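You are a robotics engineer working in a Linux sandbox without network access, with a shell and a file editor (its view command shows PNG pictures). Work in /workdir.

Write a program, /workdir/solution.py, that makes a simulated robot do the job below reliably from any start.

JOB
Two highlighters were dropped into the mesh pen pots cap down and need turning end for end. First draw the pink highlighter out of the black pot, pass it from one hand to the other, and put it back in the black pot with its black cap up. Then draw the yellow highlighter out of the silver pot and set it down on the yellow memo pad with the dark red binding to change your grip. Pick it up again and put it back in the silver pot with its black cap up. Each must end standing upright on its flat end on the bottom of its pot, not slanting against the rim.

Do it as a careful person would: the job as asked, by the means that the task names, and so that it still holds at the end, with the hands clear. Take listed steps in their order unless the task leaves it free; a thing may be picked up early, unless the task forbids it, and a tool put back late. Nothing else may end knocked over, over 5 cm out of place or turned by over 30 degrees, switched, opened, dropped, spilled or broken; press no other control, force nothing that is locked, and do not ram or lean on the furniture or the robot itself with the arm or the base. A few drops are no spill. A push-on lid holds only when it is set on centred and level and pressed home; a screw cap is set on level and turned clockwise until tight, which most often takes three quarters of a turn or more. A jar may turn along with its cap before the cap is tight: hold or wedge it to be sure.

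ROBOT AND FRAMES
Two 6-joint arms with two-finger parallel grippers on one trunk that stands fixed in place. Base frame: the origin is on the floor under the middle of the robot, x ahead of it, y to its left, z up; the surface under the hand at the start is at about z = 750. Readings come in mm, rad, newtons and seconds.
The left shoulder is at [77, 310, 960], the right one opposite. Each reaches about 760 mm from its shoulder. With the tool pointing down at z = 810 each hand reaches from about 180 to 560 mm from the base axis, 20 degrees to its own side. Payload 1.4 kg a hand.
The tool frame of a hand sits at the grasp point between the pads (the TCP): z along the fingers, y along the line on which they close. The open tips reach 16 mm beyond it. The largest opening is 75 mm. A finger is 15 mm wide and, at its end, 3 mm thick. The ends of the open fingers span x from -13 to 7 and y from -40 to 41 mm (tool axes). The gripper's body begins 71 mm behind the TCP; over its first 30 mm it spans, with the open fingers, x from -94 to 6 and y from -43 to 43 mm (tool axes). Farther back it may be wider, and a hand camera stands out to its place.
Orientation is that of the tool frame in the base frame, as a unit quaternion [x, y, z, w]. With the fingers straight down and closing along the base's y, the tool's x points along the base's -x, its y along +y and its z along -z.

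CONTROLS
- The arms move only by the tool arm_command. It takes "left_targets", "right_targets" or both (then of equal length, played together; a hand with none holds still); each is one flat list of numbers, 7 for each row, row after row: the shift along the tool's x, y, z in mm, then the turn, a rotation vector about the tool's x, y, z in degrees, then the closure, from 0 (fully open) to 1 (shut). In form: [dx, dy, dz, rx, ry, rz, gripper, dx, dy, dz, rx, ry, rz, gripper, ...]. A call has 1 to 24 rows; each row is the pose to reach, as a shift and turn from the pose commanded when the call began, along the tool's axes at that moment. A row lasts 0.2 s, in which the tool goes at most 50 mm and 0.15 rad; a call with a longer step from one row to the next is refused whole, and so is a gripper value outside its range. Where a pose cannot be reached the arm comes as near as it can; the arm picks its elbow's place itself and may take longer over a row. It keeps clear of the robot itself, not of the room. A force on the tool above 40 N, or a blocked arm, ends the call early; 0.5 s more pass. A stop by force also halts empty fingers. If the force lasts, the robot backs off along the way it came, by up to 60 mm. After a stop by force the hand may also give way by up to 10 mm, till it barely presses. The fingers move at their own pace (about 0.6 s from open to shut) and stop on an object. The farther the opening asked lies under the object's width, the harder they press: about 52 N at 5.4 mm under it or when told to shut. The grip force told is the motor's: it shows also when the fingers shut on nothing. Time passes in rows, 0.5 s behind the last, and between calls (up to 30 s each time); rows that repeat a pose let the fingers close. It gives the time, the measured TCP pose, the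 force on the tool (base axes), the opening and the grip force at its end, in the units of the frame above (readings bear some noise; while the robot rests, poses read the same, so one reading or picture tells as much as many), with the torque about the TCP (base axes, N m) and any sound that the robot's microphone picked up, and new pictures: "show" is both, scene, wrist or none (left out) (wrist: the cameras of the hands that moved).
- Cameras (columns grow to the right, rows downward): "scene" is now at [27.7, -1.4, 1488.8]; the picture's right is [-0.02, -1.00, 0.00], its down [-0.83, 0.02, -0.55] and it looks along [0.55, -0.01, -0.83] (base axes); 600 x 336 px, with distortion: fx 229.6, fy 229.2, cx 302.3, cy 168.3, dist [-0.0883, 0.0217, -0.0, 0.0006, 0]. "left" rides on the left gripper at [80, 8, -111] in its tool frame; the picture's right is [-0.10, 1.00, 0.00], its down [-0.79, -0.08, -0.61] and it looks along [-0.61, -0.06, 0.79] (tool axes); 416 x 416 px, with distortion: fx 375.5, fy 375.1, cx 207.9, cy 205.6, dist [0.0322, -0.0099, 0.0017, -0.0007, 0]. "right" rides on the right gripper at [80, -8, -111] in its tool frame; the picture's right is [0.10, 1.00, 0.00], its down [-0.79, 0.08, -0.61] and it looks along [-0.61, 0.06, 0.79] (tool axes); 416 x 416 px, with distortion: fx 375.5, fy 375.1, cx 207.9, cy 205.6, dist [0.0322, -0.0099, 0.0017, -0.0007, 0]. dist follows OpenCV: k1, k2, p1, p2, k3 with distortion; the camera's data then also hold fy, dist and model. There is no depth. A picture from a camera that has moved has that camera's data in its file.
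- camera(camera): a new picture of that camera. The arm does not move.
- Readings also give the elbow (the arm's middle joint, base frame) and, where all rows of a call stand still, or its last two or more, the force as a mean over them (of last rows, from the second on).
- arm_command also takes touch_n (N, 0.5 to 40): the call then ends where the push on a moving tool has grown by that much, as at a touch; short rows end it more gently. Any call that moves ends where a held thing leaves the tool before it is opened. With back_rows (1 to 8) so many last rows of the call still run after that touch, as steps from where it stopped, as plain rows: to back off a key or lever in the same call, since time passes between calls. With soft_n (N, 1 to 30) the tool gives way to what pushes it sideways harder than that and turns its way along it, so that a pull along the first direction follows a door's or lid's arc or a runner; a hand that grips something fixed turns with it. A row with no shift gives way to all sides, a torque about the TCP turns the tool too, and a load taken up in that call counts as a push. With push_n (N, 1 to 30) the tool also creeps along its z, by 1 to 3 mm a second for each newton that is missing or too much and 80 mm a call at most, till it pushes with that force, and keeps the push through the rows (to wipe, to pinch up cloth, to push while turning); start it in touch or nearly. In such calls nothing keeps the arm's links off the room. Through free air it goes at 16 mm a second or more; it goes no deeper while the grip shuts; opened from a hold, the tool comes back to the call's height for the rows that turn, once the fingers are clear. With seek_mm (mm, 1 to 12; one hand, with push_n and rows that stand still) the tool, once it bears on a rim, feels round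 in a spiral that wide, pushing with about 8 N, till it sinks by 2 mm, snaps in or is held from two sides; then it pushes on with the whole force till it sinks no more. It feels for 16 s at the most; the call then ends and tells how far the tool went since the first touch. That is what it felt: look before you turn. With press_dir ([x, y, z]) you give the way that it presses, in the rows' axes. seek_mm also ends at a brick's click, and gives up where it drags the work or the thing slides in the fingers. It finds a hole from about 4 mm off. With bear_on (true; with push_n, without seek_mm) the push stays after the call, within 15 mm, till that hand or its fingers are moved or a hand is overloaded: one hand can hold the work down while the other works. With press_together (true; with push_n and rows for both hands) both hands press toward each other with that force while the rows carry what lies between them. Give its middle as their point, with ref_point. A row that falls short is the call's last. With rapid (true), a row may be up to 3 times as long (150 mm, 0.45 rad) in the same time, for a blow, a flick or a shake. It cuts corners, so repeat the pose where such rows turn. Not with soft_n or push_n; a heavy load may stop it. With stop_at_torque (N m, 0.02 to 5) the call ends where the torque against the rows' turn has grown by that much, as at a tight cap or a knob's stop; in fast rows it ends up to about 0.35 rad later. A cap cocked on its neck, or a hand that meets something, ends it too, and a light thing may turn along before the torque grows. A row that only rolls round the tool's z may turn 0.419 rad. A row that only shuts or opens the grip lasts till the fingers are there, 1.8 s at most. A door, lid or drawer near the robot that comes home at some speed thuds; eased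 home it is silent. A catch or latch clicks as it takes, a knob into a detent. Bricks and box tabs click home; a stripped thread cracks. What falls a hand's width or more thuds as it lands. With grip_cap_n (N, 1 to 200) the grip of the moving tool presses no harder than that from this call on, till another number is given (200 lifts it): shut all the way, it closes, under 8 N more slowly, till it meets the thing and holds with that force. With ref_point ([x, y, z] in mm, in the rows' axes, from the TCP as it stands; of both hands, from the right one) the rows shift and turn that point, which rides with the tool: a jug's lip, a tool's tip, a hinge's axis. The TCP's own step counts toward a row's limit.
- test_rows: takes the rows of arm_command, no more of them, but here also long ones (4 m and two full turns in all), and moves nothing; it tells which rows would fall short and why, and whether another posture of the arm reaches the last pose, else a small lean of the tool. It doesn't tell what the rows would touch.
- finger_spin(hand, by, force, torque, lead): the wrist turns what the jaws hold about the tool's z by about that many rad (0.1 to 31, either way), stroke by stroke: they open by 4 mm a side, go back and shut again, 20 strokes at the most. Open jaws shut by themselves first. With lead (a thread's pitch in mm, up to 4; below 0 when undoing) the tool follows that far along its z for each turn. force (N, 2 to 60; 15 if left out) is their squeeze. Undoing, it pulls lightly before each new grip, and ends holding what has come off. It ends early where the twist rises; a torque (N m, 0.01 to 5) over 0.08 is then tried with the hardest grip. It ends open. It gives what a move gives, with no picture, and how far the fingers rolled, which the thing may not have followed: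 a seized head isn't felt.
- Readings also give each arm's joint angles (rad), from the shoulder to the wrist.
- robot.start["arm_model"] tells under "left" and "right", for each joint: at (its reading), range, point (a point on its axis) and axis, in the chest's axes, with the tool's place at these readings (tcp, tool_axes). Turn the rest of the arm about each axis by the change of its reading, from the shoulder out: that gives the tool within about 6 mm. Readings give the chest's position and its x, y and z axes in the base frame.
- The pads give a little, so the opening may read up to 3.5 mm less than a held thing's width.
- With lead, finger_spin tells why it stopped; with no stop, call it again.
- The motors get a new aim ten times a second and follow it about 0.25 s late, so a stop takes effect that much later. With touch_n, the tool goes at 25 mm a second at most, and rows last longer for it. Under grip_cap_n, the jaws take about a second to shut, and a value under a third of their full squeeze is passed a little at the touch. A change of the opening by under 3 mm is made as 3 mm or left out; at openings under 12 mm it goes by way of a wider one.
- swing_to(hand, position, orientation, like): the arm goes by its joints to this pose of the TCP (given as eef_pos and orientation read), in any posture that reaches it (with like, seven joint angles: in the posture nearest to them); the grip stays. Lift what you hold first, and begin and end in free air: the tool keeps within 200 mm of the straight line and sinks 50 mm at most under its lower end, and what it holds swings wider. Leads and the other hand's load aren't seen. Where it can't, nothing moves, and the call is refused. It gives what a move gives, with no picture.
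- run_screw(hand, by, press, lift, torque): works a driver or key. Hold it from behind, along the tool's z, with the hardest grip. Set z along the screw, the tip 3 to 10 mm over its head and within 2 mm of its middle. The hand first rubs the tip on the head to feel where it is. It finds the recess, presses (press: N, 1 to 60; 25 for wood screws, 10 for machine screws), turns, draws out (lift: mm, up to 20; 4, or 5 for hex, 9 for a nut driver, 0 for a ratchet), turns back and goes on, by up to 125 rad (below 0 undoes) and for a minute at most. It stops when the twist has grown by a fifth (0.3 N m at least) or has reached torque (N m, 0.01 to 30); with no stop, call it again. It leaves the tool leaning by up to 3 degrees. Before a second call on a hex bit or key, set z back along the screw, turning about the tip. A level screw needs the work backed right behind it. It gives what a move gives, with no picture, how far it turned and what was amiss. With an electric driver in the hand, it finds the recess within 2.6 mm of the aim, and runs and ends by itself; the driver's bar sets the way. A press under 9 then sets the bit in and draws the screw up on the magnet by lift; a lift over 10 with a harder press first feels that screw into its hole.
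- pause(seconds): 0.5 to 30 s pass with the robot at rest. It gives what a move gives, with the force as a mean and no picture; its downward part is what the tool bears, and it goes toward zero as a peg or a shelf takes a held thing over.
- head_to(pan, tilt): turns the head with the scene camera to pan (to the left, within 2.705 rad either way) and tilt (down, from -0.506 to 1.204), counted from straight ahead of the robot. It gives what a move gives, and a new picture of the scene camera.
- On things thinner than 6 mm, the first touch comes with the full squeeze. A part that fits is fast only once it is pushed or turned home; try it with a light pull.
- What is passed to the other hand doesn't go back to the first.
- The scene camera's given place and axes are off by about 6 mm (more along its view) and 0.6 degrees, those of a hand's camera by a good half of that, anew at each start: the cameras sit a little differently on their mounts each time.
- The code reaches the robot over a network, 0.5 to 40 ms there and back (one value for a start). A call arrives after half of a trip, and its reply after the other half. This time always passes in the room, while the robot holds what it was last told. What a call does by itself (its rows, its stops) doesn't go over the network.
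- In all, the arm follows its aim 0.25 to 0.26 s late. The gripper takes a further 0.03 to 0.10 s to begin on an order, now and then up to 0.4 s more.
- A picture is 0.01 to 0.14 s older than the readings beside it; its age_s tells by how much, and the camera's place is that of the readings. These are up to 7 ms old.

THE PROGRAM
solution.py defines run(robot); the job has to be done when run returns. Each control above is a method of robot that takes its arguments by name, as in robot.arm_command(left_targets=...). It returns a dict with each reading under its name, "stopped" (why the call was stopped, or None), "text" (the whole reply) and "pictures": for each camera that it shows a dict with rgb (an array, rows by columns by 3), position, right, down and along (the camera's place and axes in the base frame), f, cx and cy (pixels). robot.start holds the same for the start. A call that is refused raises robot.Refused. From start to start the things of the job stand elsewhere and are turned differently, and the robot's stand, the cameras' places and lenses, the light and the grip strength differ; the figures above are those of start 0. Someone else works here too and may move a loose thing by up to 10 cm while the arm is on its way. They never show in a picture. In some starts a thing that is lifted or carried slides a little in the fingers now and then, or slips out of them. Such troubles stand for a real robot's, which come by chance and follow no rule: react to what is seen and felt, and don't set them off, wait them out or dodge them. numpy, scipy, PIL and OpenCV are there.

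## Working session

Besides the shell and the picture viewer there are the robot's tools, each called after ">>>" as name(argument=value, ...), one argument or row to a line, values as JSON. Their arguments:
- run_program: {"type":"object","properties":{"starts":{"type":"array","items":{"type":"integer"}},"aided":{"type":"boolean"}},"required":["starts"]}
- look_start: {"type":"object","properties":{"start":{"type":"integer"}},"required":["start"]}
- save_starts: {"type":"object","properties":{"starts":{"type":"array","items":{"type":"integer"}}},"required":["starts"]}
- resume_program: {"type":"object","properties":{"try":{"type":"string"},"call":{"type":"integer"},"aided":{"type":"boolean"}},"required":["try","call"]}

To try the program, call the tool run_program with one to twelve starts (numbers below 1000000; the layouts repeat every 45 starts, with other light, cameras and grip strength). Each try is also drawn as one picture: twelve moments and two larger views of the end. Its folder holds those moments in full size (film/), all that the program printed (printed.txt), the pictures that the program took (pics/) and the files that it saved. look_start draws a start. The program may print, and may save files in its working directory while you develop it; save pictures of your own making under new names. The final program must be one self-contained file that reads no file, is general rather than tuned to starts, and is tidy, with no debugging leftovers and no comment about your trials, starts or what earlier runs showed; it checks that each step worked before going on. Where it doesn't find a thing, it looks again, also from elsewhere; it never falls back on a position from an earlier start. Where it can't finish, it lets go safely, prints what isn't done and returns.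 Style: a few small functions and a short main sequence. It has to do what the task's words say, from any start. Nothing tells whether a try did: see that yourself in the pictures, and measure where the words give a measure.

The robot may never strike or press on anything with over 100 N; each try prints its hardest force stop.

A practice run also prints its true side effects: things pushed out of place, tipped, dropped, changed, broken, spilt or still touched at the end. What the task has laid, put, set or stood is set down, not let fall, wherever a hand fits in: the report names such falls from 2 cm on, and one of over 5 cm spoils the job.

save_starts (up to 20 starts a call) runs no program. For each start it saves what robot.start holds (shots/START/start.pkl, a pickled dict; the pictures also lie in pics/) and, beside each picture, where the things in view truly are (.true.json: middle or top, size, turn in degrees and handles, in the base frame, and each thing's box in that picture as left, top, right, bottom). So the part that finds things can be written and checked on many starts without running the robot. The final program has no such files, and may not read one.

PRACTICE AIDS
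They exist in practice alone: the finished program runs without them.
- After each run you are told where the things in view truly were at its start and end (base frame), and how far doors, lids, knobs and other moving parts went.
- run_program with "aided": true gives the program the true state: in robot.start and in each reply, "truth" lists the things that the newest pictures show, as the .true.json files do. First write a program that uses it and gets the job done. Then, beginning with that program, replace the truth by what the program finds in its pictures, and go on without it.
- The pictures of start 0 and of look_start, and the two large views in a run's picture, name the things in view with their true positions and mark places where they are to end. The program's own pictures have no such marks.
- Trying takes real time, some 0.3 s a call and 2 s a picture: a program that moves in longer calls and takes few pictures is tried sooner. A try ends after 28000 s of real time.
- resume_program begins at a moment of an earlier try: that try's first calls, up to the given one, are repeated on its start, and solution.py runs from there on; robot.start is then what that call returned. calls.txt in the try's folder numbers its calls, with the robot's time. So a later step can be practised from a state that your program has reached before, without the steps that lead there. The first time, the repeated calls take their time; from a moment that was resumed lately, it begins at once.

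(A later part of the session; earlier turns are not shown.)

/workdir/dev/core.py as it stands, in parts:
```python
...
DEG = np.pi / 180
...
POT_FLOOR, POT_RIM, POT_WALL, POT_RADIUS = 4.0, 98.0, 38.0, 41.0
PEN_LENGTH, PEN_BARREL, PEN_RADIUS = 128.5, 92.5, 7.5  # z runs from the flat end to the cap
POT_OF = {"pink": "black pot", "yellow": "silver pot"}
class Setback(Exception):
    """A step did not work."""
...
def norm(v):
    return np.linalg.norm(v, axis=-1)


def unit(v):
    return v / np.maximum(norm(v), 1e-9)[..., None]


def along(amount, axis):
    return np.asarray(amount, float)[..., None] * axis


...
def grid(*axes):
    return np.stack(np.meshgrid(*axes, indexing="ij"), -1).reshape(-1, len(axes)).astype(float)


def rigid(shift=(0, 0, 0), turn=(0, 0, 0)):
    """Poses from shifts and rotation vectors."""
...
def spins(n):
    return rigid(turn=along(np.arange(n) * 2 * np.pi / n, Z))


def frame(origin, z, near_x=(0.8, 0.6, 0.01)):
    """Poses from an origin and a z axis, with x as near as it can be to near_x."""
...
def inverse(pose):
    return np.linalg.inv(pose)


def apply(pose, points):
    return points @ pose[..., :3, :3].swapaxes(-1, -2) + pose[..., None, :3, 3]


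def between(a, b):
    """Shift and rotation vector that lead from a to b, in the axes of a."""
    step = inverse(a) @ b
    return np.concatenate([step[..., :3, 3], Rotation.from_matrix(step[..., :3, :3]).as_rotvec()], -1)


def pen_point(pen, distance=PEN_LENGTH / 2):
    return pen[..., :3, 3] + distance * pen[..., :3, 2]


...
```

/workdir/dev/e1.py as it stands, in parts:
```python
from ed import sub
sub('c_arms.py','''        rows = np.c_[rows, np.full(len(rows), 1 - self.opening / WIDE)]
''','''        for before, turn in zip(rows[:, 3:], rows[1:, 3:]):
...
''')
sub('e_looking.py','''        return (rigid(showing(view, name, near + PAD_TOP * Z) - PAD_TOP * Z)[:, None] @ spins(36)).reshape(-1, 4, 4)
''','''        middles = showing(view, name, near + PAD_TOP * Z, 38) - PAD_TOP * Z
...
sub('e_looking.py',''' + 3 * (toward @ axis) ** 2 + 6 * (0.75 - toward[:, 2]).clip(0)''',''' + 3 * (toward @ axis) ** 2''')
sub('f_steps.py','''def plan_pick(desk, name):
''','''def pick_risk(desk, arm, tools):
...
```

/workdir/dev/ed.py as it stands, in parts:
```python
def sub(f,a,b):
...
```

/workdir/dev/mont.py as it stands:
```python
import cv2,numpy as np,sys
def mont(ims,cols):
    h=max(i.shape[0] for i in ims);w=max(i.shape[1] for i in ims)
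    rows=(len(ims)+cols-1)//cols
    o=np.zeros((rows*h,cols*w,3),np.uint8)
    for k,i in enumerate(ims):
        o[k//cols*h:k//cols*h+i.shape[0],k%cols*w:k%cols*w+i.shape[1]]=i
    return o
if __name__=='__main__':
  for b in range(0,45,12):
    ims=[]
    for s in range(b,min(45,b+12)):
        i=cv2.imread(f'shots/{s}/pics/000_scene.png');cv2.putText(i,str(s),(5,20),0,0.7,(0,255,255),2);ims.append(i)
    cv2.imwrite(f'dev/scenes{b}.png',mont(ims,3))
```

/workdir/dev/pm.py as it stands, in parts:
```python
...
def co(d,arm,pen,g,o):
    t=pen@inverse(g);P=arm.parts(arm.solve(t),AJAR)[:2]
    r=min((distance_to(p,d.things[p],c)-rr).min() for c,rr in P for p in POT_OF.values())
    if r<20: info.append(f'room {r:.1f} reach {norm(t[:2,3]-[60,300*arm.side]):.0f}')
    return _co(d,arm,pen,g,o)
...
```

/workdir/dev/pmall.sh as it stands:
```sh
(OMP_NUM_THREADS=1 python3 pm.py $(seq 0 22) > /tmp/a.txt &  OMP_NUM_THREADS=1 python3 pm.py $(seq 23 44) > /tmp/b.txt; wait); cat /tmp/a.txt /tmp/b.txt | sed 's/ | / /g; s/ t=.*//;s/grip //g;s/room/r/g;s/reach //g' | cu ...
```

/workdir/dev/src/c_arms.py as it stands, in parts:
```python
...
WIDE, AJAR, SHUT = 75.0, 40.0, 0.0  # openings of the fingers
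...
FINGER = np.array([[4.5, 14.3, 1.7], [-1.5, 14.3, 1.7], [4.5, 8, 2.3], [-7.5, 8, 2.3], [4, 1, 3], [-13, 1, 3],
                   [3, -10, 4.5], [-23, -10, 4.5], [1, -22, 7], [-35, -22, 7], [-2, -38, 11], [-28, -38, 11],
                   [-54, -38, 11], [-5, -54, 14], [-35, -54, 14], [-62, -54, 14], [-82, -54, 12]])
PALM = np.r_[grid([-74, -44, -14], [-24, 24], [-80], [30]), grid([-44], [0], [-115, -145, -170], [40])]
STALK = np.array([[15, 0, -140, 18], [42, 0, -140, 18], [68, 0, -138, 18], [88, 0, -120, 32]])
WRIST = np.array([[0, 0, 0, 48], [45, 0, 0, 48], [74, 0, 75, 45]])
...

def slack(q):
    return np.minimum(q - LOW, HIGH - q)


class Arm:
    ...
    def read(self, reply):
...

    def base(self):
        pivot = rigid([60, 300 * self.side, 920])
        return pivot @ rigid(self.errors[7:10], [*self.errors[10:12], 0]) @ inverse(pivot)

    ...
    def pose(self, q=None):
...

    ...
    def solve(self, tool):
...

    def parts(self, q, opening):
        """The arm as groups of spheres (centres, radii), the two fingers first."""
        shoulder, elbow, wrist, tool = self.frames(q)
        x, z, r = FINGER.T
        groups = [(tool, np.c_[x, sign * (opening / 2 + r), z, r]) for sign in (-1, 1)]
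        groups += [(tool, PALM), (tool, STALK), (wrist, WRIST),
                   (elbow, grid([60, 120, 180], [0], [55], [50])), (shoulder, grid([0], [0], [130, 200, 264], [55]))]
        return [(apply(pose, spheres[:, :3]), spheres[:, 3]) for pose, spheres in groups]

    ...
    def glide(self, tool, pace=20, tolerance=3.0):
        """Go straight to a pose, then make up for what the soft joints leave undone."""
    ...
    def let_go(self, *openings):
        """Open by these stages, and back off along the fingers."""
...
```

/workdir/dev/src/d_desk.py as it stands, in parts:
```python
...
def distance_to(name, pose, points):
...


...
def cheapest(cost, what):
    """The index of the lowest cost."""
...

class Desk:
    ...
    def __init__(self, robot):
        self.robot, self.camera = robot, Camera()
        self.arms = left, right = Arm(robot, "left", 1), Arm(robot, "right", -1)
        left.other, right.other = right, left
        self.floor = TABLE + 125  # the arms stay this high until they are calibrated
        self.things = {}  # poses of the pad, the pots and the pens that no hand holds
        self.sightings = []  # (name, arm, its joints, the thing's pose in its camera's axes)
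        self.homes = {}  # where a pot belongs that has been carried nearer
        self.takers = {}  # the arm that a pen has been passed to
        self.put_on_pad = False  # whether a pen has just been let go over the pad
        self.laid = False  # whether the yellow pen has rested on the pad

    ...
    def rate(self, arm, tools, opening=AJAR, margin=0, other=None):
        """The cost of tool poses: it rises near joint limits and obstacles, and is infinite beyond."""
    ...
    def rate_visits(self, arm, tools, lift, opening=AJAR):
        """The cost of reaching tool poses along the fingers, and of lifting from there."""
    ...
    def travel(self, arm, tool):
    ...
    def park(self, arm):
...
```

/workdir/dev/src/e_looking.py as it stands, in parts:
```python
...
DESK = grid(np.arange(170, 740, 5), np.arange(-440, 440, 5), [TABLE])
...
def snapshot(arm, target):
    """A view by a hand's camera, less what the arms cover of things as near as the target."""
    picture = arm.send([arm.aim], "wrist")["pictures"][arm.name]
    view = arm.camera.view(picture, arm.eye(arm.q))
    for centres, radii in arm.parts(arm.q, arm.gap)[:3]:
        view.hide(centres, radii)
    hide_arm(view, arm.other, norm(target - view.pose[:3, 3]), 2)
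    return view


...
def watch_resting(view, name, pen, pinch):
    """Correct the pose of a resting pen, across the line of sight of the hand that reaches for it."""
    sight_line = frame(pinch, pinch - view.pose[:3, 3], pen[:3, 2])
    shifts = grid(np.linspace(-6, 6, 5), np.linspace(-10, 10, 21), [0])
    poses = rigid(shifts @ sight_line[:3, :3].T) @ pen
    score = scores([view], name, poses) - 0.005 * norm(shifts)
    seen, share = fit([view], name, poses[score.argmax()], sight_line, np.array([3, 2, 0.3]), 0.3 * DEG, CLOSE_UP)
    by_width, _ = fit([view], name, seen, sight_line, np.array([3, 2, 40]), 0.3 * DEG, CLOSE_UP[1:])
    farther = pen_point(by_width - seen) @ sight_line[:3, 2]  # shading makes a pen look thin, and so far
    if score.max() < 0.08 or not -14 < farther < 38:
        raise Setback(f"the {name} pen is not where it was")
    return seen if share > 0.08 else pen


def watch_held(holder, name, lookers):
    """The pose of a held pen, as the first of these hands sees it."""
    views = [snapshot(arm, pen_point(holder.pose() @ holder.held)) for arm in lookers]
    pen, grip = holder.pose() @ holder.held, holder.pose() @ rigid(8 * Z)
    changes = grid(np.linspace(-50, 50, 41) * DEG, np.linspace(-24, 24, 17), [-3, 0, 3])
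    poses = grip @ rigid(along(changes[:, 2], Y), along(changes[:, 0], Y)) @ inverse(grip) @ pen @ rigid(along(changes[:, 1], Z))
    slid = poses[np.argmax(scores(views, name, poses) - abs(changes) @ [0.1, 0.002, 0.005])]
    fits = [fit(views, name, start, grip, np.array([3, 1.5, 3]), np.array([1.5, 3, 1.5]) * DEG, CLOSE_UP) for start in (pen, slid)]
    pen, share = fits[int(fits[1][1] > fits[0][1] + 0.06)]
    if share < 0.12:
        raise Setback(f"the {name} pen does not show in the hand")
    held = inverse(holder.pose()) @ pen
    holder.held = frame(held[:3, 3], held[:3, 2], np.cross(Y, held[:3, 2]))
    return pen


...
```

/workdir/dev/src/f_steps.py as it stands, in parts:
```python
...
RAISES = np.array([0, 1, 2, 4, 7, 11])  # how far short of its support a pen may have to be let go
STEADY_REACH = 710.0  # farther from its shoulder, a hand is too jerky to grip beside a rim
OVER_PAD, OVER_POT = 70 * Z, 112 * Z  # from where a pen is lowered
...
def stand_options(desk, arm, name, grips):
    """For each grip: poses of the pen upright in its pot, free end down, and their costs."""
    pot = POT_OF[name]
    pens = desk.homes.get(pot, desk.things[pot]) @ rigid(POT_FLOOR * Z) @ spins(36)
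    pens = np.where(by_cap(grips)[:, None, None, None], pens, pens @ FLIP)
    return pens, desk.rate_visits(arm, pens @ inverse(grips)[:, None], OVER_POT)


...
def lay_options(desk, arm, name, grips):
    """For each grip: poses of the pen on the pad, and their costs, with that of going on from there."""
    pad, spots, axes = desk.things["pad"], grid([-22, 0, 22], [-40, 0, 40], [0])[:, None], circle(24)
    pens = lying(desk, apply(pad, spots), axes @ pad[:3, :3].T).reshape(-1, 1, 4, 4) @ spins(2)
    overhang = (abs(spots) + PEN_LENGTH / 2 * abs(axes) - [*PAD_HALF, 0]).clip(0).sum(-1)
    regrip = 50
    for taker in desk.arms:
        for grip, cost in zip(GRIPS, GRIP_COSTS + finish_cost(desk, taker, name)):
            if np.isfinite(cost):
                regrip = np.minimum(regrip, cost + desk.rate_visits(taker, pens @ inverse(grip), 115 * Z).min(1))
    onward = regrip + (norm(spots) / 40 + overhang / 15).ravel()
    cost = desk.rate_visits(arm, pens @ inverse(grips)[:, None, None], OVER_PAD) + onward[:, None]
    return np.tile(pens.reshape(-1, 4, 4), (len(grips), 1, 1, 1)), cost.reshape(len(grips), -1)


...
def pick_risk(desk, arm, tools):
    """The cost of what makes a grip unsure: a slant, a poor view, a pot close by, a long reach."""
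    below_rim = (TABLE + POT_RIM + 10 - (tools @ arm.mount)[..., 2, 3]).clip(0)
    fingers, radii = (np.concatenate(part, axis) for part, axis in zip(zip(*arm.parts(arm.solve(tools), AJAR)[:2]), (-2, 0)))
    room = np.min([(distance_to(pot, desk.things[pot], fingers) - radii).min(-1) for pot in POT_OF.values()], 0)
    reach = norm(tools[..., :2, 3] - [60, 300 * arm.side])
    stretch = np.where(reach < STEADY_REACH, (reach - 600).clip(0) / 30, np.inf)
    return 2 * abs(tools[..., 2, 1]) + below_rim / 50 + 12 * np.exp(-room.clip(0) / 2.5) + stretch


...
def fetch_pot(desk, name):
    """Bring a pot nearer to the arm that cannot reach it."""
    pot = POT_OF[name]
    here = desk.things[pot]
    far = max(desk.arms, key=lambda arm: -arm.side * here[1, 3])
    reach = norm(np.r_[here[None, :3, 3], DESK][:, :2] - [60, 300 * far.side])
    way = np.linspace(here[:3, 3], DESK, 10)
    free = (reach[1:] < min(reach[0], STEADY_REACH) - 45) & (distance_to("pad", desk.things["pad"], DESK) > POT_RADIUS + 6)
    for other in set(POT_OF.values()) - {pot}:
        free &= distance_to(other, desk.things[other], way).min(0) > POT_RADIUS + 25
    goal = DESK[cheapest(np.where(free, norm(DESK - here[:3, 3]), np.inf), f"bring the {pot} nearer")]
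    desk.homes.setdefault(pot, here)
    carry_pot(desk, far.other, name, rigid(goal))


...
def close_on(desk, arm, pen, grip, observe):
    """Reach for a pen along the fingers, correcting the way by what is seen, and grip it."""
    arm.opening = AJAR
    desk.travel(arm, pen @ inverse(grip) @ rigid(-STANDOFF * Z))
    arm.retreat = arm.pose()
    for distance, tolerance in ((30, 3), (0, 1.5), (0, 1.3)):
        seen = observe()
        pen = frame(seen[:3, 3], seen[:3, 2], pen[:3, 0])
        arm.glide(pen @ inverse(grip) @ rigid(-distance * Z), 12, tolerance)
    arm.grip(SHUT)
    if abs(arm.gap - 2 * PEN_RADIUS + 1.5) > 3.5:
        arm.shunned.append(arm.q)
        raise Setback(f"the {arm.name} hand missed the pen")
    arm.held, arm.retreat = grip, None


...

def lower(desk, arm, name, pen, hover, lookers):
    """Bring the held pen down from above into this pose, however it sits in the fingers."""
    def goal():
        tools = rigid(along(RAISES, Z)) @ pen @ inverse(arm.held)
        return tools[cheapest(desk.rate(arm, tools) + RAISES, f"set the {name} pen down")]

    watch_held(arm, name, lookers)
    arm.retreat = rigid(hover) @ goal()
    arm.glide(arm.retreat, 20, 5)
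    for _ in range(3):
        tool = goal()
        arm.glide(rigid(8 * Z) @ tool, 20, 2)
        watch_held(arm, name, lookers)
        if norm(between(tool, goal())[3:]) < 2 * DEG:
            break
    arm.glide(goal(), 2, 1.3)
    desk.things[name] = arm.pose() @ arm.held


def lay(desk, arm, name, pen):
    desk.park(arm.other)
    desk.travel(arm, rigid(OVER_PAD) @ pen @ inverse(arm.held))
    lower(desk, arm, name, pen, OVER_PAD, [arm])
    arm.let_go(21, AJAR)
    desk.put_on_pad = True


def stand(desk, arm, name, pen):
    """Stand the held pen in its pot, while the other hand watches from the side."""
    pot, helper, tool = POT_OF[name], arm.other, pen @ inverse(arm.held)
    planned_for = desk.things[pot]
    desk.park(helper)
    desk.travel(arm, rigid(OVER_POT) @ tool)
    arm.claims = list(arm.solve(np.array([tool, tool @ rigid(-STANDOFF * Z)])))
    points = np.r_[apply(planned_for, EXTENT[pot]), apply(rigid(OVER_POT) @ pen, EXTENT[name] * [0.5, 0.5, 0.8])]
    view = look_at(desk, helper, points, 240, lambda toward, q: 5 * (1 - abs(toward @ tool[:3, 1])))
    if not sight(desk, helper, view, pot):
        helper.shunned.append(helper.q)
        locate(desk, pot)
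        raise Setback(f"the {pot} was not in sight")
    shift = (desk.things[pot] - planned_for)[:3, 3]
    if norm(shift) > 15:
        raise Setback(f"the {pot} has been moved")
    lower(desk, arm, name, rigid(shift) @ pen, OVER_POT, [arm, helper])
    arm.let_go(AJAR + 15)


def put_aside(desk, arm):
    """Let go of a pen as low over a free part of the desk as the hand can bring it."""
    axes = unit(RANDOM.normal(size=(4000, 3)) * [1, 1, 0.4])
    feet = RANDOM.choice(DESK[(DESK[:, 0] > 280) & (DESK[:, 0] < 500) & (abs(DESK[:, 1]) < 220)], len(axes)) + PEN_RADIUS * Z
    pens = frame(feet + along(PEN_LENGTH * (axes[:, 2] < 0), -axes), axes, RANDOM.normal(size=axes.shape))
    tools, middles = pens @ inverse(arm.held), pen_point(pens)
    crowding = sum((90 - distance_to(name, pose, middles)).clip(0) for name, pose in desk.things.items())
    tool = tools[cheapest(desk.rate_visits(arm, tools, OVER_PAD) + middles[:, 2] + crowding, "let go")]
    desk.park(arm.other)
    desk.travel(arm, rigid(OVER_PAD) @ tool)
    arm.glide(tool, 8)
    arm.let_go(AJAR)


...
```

```bash
cd /workdir/dev && cat > e2.py <<'EOF'
from ed import sub
sub('c_arms.py','''def slack(q):''','''def fingers(opening):
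    """For each finger: spheres (x, y, z, radius) that fill it, in the tool's axes."""
    x, z, radius = FINGER.T
    return [np.c_[x, sign * (opening / 2 + radius), z, radius] for sign in (-1, 1)]


def slack(q):''')
sub('c_arms.py','''        x, z, r = FINGER.T
        groups = [(tool, np.c_[x, sign * (opening / 2 + r), z, r]) for sign in (-1, 1)]
        groups += [(tool, PALM), (tool, STALK), (wrist, WRIST),
                   (elbow, grid([60, 120, 180], [0], [55], [50])), (shoulder, grid([0], [0], [130, 200, 264], [55]))]
''','''        groups = [(tool, spheres) for spheres in (*fingers(opening), PALM, STALK)]
        groups += [(wrist, WRIST), (elbow, FOREARM), (shoulder, UPPER_ARM)]
''')
sub('c_arms.py','''LIGHT = ''','''FOREARM, UPPER_ARM = grid([60, 120, 180], [0], [55], [50]), grid([0], [0], [130, 200, 264], [55])
LIGHT = ''')
sub('f_steps.py','''    fingers, radii = (np.concatenate(part, axis) for part, axis in zip(zip(*arm.parts(arm.solve(tools), AJAR)[:2]), (-2, 0)))
    room = np.min([(distance_to(pot, desk.things[pot], fingers) - radii).min(-1) for pot in POT_OF.values()], 0)
    reach = norm(tools[..., :2, 3] - [60, 300 * arm.side])
    stretch = np.where(reach < STEADY_REACH, (reach - 600).clip(0) / 30, np.inf)
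    return 2 * abs(tools[..., 2, 1]) + below_rim / 50 + 12 * np.exp(-room.clip(0) / 2.5) + stretch
''','''    swept = np.vstack([finger for opening in (AJAR, 27, 14) for finger in fingers(opening)])
    room = np.min([distance_to(pot, desk.things[pot], apply(tools, swept[:, :3])) - swept[:, 3]
                   for pot in POT_OF.values()], (0, -1))
    reach = norm(arm.way_home(tools[..., :3, 3]))
    risk = 4 * abs(tools[..., 2, 1]) + below_rim / 50 + 20 * np.exp(-room / 2) + (reach - 600).clip(0) / 30
    return np.where((reach < STEADY_REACH) & (room > 1), risk, np.inf)
''')
sub('c_arms.py','''    def base(self):
        pivot = rigid([60, 300 * self.side, 920])
''','''    def way_home(self, points):
        """The level way from the points to the axis of the shoulder."""
        return ([60, 300 * self.side, 0] - points) * [1, 1, 0]

    def base(self):
        pivot = rigid([60, 300 * self.side, 920])
''')
sub('f_steps.py','''    reach = norm(np.r_[here[None, :3, 3], DESK][:, :2] - [60, 300 * far.side])
''','''    reach = norm(far.way_home(np.r_[here[None, :3, 3], DESK]))
''')
sub('f_steps.py','''    pot = POT_OF[name]
    pens = desk.homes.get(pot, desk.things[pot]) @ rigid(POT_FLOOR * Z) @ spins(36)
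''','''    middle = desk.homes.get(POT_OF[name], desk.things[POT_OF[name]])[:3, 3]
    home = arm.way_home(middle)
    pens = rigid(middle + POT_FLOOR * Z + np.clip(norm(home) - STEADY_REACH, 0, 15) * unit(home)) @ spins(36)
''')
sub('f_steps.py','''    regrip = 50
''','''    regrip = np.full(len(pens), 50 if name == "yellow" and not desk.laid else np.inf)
''')
sub('e_looking.py','''    farther = pen_point(by_width - seen) @ sight_line[:3, 2]  # shading makes a pen look thin, and so far
    if score.max() < 0.08 or not -14 < farther < 38:
''','''    if score.max() < 0.08 or pen_point(seen - by_width) @ sight_line[:3, 2] > 14:
''')
sub('e_looking.py','''    pen, grip = holder.pose() @ holder.held, holder.pose() @ rigid(8 * Z)
''','''    centred = frame(holder.held[:3, 3] * [1, 0, 1], holder.held[:3, 2] * [1, 0, 1], holder.held[:3, 0])
    pen, grip = holder.pose() @ centred, holder.pose() @ rigid(8 * Z)
''')
sub('e_looking.py','np.array([3, 1.5, 3]), np.array([1.5, 3, 1.5]) * DEG','np.array([3, 1, 3]), np.array([0.5, 3, 0.5]) * DEG')
sub('e_looking.py','''    for centres, radii in arm.parts(arm.q, arm.gap)[:3]:''','''    for centres, radii in arm.parts(arm.q, max(arm.gap, 2 * PEN_RADIUS + 2))[:3]:''')
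sub('f_steps.py','''    arm.retreat = arm.pose()
    for distance, tolerance in ((30, 3), (0, 1.5), (0, 1.3)):
''','''    arm.retreat = arm.pose()
    arm.shunned.append(arm.q)  # until the grip has worked
    for distance, tolerance in ((30, 3), (0, 1.5), (0, 1.3)):
''')
sub('f_steps.py','''    if abs(arm.gap - 2 * PEN_RADIUS + 1.5) > 3.5:
        arm.shunned.append(arm.q)
        raise Setback(f"the {arm.name} hand missed the pen")
    arm.held, arm.retreat = grip, None
''','''    if not 10 < arm.gap < 14.7:
        raise Setback(f"the {arm.name} hand did not close squarely on the pen")
    arm.shunned.pop()
    arm.held, arm.retreat = grip, None
''')
sub('f_steps.py','''def lower(desk, arm, name, pen, hover, lookers):
    """Bring the held pen down from above into this pose, however it sits in the fingers."""
    def goal():
        tools = rigid(along(RAISES, Z)) @ pen @ inverse(arm.held)
        return tools[cheapest(desk.rate(arm, tools) + RAISES, f"set the {name} pen down")]

    watch_held(arm, name, lookers)
    arm.retreat = rigid(hover) @ goal()
    arm.glide(arm.retreat, 20, 5)
    for _ in range(3):
        tool = goal()
        arm.glide(rigid(8 * Z) @ tool, 20, 2)
        watch_held(arm, name, lookers)
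        if norm(between(tool, goal())[3:]) < 2 * DEG:
            break
    arm.glide(goal(), 2, 1.3)
    desk.things[name] = arm.pose() @ arm.held


def lay(desk, arm, name, pen):
    desk.park(arm.other)
    desk.travel(arm, rigid(OVER_PAD) @ pen @ inverse(arm.held))
    lower(desk, arm, name, pen, OVER_PAD, [arm])
    arm.let_go(21, AJAR)
    desk.put_on_pad = True
''','''def lower(desk, arm, name, pen):
    """Bring the held pen down from above into this pose, watching how it sits in the fingers."""
    def goal():
        tools = rigid(along(RAISES, Z)) @ pen @ inverse(arm.held)
        return tools[cheapest(desk.rate(arm, tools) + RAISES, f"set the {name} pen down")]

    watch_held(arm, name, [arm, arm.other])
    arm.retreat = rigid(OVER_POT) @ goal()
    arm.glide(arm.retreat, 20, 5)
    for _ in range(3):
        tool = goal()
        arm.glide(rigid(8 * Z) @ tool, 20, 2)
        watch_held(arm, name, [arm, arm.other])
        if norm(between(tool, goal())[3:]) < 2 * DEG:
            break
    arm.glide(goal(), 2, 1.3)


def lay(desk, arm, name, pen):
    """Lay the held pen down in this pose."""
    tool = pen @ inverse(arm.held)
    desk.park(arm.other)
    desk.travel(arm, rigid(OVER_PAD) @ tool)
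    arm.retreat = arm.pose()
    arm.glide(rigid(8 * Z) @ tool, 20, 2)
    arm.glide(tool, 2, 2)
    desk.things[name], desk.just_laid = pen, True
    arm.let_go(21, AJAR)
''')
sub('f_steps.py','''    lower(desk, arm, name, rigid(shift) @ pen, OVER_POT, [arm, helper])
''','''    lower(desk, arm, name, rigid(shift) @ pen)
    desk.things[name] = arm.pose() @ arm.held
''')
sub('f_steps.py','''def put_aside(desk, arm):
    """Let go of a pen as low over a free part of the desk as the hand can bring it."""''','''def put_aside(desk, arm, name):
    """Let go of a pen as low over a free part of the desk as the hand can bring it."""''')
sub('f_steps.py','''    crowding = sum((90 - distance_to(name, pose, middles)).clip(0) for name, pose in desk.things.items())
    tool = tools[cheapest(desk.rate_visits(arm, tools, OVER_PAD) + middles[:, 2] + crowding, "let go")]
    desk.park(arm.other)
    desk.travel(arm, rigid(OVER_PAD) @ tool)
    arm.glide(tool, 8)
    arm.let_go(AJAR)
''','''    crowding = sum((90 - distance_to(*thing, middles)).clip(0) for thing in desk.things.items())
    lay(desk, arm, name, pens[cheapest(desk.rate_visits(arm, tools, OVER_PAD) + middles[:, 2] + crowding, "let go")])
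''')
sub('f_steps.py','        put_aside(desk, arm)\n','        put_aside(desk, arm, name)\n')
sub('d_desk.py','self.put_on_pad = False  # whether a pen has just been let go over the pad','self.just_laid = False  # whether a pen has just been laid down')
s=open('src/g_main.py').read().replace('put_on_pad','just_laid').replace('put_aside(desk, arm)','put_aside(desk, arm, name)');open('src/g_main.py','w').write(s)
EOF
python3 e2.py && sh build.sh && python3 - <<'EOF'
s=open('pm.py').read()
s=s.replace("P=arm.parts(arm.solve(t),AJAR)[:2]","P=[p for o in(40,27,14) for p in arm.parts(arm.solve(t),o)[:2]]").replace("f'room {r:.1f} reach","f'room {r:.1f} s{abs(t[2,1]):.1f} reach")
open('pm.py','w').write(s)
EOF
sh pmall.sh
```

```text
0 574 4.7 R0t r 4.5 s0.0 541 pass 6.5 3 17.9 L105t r 2.7 s0.2 597 5.3 R-60t r 15.7 s0.0 383 4
1 588 3.9 L60t r 4.6 s0.0 457 pass 8.0 3 12.3 L105t r 4.8 s0.0 609 3.3 L75t 4
2 705 4.4 L75t r 4.3 s0.0 487 pass 6.7 3 15.0 R-45t r 2.7 s0.2 514 2.8 L75t 4
3 755 12.4 L90t r 2.1 s0.2 554 pass 9.5 3 8.3 L90t r 4.4 s0.0 594 2.8 L75t 4
4 634 3.5 L-20t r 5.2 s0.0 338 pass 5.7 3 12.7 R-60t r 5.0 s0.0 400 4.4 L75t 4
5 579 4.4 R90t r 4.4 s0.0 602 pass 6.1 3 8.7 R90t r 4.4 s0.0 404 3.3 R60t 4
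6 650 4.0 L60t r 4.6 s0.0 446 pass 6.7 3 10.8 R-45t r 5.3 s0.0 388 3.1 L60t 4
7 632 4.3 R20t r 4.3 s0.0 596 pass 6.2 3 10.2 L105t r 4.8 s0.0 568 2.7 L75t 4
8 787 bring 159.3 carry 0.9 16.4 R90t r 1.5 s0.4 645 pass 6.2 5 15.9 L90t r 2.0 s0.3 571 2.9 L75t 4
9 657 4.0 L0t r 4.5 s0.0 439 pass 5.4 3 13.5 L105t r 4.8 s0.0 636 2.9 L60d r 19.6 s0.0 391 4
10 643 4.0 L60t r 4.6 s0.0 457 pass 7.2 3 12.9 L105t r 4.8 s0.0 599 3.2 L75t 4
11 708 7.1 R40t r 4.8 s0.0 672 pass 7.4 get 15.1 3 8.5 L90t r 4.4 s0.0 600 3.2 L60t 4
12 733 4.4 L75t r 4.3 s0.0 507 pass 6.9 3 8.2 L90t r 4.4 s0.0 599 2.6 L75t 4
13 576 4.2 L75t r 4.3 s0.0 511 pass 6.6 3 8.4 L90t r 4.4 s0.0 612 2.8 L75t 4
14 522 3.9 L-20t r 5.2 s0.0 436 pass 5.9 3 21.0 R-45t r 1.7 s0.4 355 2.6 L60t 4
15 633 4.2 L90t r 4.4 s0.0 537 pass 6.0 3 14.2 L90t r 2.1 s0.2 581 2.7 L75t 4
16 742 4.5 L0t r 4.5 s0.0 460 pass 6.5 3 7.6 L90t r 4.4 s0.0 562 2.8 L75t 4
17 657 7.1 L-60t r 5.0 s0.0 485 pass 5.7 3 8.4 L105t r 4.8 s0.0 599 2.7 L75t 4
18 655 4.3 L75t r 4.3 s0.0 485 pass 6.5 3 17.3 R-45t r 2.7 s0.2 449 4.5 R75t 4
19 631 3.9 L60t r 4.6 s0.0 421 pass 6.9 3 10.9 L105t r 4.8 s0.0 568 1.7 L75d 4
20 629 4.2 L75t r 4.3 s0.0 484 pass 6.6 3 9.4 R-60t r 5.0 s0.0 419 2.5 L60t 4
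21 704 5.3 L60t r 4.6 s0.0 425 pass 7.5 3 8.7 L90t r 4.4 s0.0 563 3.4 L75t 4
22 710 7.7 L75t r 3.0 s0.1 461 pass 7.1 3 9.2 L90t r 4.4 s0.0 514 3.7 L75t 4
23 571 4.1 L0t r 4.5 s0.0 468 pass 6.1 3 18.8 L60t r 1.3 s0.4 547 4.0 L75t 4
24 657 4.0 L0t r 4.5 s0.0 443 pass 6.1 3 7.6 L90t r 4.4 s0.0 600 2.5 L60t 4
25 630 4.2 L20t r 5.4 s0.0 371 pass 6.0 3 11.3 L90t r 4.4 s0.0 514 2.7 L60t 4
26 625 4.5 L0t r 4.5 s0.0 452 pass 5.6 3 19.9 L-45t r 1.5 s0.5 518 2.6 R60t 4
27 657 3.7 L-20t r 5.2 s0.0 407 pass 6.2 3 8.5 L90t r 4.4 s0.0 600 3.0 L75t 4
28 740 8.1 L60t r 2.9 s0.1 510 pass 6.7 3 7.8 L90t r 4.4 s0.0 574 2.7 L60t 4
29 657 4.2 L75t r 4.3 s0.0 506 pass 6.6 3 8.5 L90t r 4.4 s0.0 530 2.9 L60t r 17.9 s0.0 366 4
30 645 4.0 L0t r 4.5 s0.0 467 pass 6.7 3 9.0 L90t r 4.4 s0.0 599 2.7 L60t 4
31 679 4.0 L60t r 4.6 s0.0 470 pass 6.9 3 8.1 L90t r 4.4 s0.0 600 2.9 L75t 4
32 763 12.9 L-60t r 3.6 s0.1 541 pass 8.8 3 10.0 L105t r 4.8 s0.0 647 2.7 L75t 4
33 657 3.7 L-20t r 5.2 s0.0 403 pass 5.9 3 7.9 L90t r 4.4 s0.0 600 2.6 L75t 4
34 750 5.2 L0t r 4.5 s0.0 475 pass 6.5 3 25.4 L90t r 4.4 s0.0 599 15.4 L60t r 18.4 s0.0 493 pass 6.3 5
35 657 4.3 L75t r 4.3 s0.0 496 pass 7.6 3 10.6 L105t r 4.8 s0.0 609 2.7 L60t 4
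36 648 4.4 R20t r 4.3 s0.0 606 pass 6.5 3 12.2 L90t r 3.1 s0.1 546 2.6 L60t 4
37 552 4.5 L0t r 5.0 s0.0 431 pass 6.3 3 9.2 R90t r 4.4 s0.0 466 3.2 R60t 4
38 719 4.3 L75t r 4.3 s0.0 492 pass 6.8 3 11.8 L105t r 4.8 s0.0 590 2.7 L60t 4
39 657 4.1 L75t r 4.3 s0.0 506 pass 7.0 3 27.0 L90t r 4.4 s0.0 599 15.6 L60t pass 6.5 5
40 676 4.0 L0t r 4.5 s0.0 452 pass 6.0 3 8.5 L105t r 4.8 s0.0 606 2.9 L75t 4
41 747 7.2 L-20t r 4.1 s0.1 443 pass 6.8 3 8.4 L90t r 4.4 s0.0 580 2.8 L75t 4
42 647 4.2 L75t r 4.3 s0.0 502 pass 6.7 3 8.6 L105t r 4.8 s0.0 599 2.8 L75t 4
43 581 4.6 R90t r 4.4 s0.0 607 pass 6.0 3 14.4 R-45t r 2.7 s0.2 383 2.6 L60t 4
44 581 3.9 L-20t r 5.2 s0.0 380 pass 5.6 3 13.1 L90t r 4.4 s0.0 519 6.5 R-60t 4
```

```bash
cd /workdir; ls; ls runs | tail -5; cat solution.py; cd dev; wc -l src/*.py; cat build.sh; cat wrap.py
```

```text
dev
pics
runs
shots
solution.py
start0
017_start4020
017_start53
017_start79
017_start84
017_start86
import sys
sys.path.insert(0, '/workdir/dev')
from wrap import run
  101 src/a_geometry.py
  234 src/b_vision.py
  201 src/c_arms.py
  135 src/d_desk.py
  257 src/e_looking.py
  295 src/f_steps.py
   71 src/g_main.py
 1294 total
cat /workdir/dev/src/*.py > /workdir/dev/core.py
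"development wrapper: logs replies, prints a trace and saves overlays"
import sys,os,pickle,time,traceback
import core
from core import *
from mont import mont
np.set_printoptions(precision=1,suppress=True,linewidth=200)
LOG=[];SHOTS=[];STATE={'t':0,'n':0};TR=None
def note(*a):
    TR.write(f"[{STATE['n']} {STATE['t']:.0f}s] "+' '.join(str(x) for x in a)+'\n');TR.flush()
class Proxy:
    def __init__(s,r): s.r=r;s.start=r.start;s.Refused=r.Refused
    def __getattr__(s,n):
        def f(**k):
            r=getattr(s.r,n)(**k);STATE['t']=r.get('t',STATE['t']);STATE['n']+=1
            LOG.append((n,k,{a:b for a,b in r.items() if a not in('pictures','arm_model')}))
            if r.get('stopped'): note('STOPPED',r['stopped'])
            return r
        return f
def pen(T): return f'mid{pen_point(T)} ax{T[:3,2]*100} tilt {np.degrees(np.arccos(T[2,2].clip(-1,1))):.1f}'
def overlay(v,name,pose,label):
    S=2 if v.image.shape[1]<500 else 1.38
    im=(v.image*1.25).clip(0,255).astype(np.uint8)[...,::-1].copy();im[v.hidden>0]=im[v.hidden>0]//2+np.uint8([50,0,0])
    im=cv2.resize(im,None,fx=S,fy=S,interpolation=cv2.INTER_CUBIC)
    if pose is not None:
        P,px,n,w=trace(v,name,pose,2)
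        for a,ww in zip(v.project(apply(pose,P)),w): cv2.circle(im,tuple(((a+.5)*S).clip(-9,3000).astype(int)),2,(0,255,0) if ww>.5 else(0,0,255),-1)
    k=len(SHOTS);cv2.putText(im,f'{k} c{STATE["n"]} {label}',(5,28),0,.95,(255,255,0),2);SHOTS.append(1);cv2.imwrite(f'ov/{k:03d}.jpg',im)
CASES=[]
def hook(obj,name,after=None,before=None):
    f=getattr(obj,name)
    def g(*a,**k):
        if before: before(*a,**k)
        r=f(*a,**k)
        if after: after(r,*a,**k)
        return r
    setattr(obj,name,g)
def pack(v): return (v.lens,v.pose.copy(),v.image[0,0]*0+v.image.sum((0,1))/np.maximum(v.lens['rgb'].sum((0,1)),1),np.packbits(v.hidden))
def a_fit(r,views,name,pose,*a):
    if sys._getframe(2).f_code.co_name=='inspect_pen' and a[1][0]==4: return
    note(' fit',len(SHOTS),name,f'share {r[1]:.2f} moved',between(pose,r[0])*[1,1,1,57.3,57.3,57.3],pen(r[0]) if name in POT_OF else r[0][:3,3])
    CASES.append(dict(k=len(SHOTS),name=name,views=[pack(v) for v in views],pose=pose,args=a,out=r))
    for v in views: overlay(v,name,r[0],f'{name} {r[1]:.2f}')
def a_match(r,views,name,poses,least):
    sc=scores(views,name,poses).max() if len(poses) else 0
    if r is None or sc<.45: note(' match',name,f'{sc:.2f}','' if r is not None else 'NONE')
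    if r is None:
        CASES.append(dict(k=len(SHOTS),name=name,views=[pack(v) for v in views],pose=None))
        overlay(views[0],name,None,f'NO {name} {sc:.2f}')
def a_cheap(r,cost,what):
    if what!='take the pen' and (what!='get a view' or np.asarray(cost)[r]>9) and np.ndim(cost)+(len(cost)!=6)>1: note(' plan',what,f'{np.asarray(cost)[r]:.1f}',[int(x) for x in r])
def a_glide(r,arm,tool,pace=20,tolerance=3):
    note(' glide',arm.name,'miss',between(arm.pose(),tool)*[1,1,1,57.3,57.3,57.3],"tol",tolerance,'at',tool[:3,3])
def ang(h): 
    f=h[:3,2]*(-1 if by_cap(h) else 1);e=pen_point(h,PEN_LENGTH*by_cap(h))
    return f'alpha {np.degrees(np.arctan2(f[0],f[2])):.1f} skew {f[1]*57.3:.1f} end {e} {"cap" if by_cap(h) else "flat"}'
def install():
    hook(core,'fit',a_fit);hook(core,'best_match',a_match);hook(core,'cheapest',a_cheap);hook(Arm,'glide',a_glide)
    hook(Arm,'grip',lambda r,arm,o:note(' grip',arm.name,o,'gap',arm.gap))
    hook(core,'watch_held',lambda r,h,n,l:note(' held',h.name,ang(h.held)))
    hook(core,'close_on',before=lambda d,arm,p,g,o:note('CLOSE_ON',arm.name,ang(g),pen(p)))
    hook(core,'survey',lambda r,d:note('CAL',*[f'{a.name} {a.errors[:7]/DEG} {a.errors[7:10]} {a.errors[10:]/DEG}' for a in d.arms],{n:T[:3,3].round(1).tolist() for n,T in d.things.items()}))
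    for n in('pick','hand_over','lay','stand','put_aside','locate','carry_pot','recover'):
        hook(core,n,before=lambda *a,n=n:note(n.upper(),*[x if isinstance(x,str) else x.name for x in a if isinstance(x,(str,Arm))]))
    def say(*a): note('PRINT',*a);print(f"[{STATE['n']}]",*a)
    core.print=say
def run(robot,main=None):
    global TR
    os.makedirs('ov',exist_ok=True);TR=open('trace.txt','w');install();t=time.process_time()
    try: (main or core.run)(Proxy(robot))
    except Exception: note(traceback.format_exc());print(traceback.format_exc()[-600:])
    finally:
        note('cpu',time.process_time()-t);pickle.dump((LOG,CASES),open('log.pkl','wb'))
```

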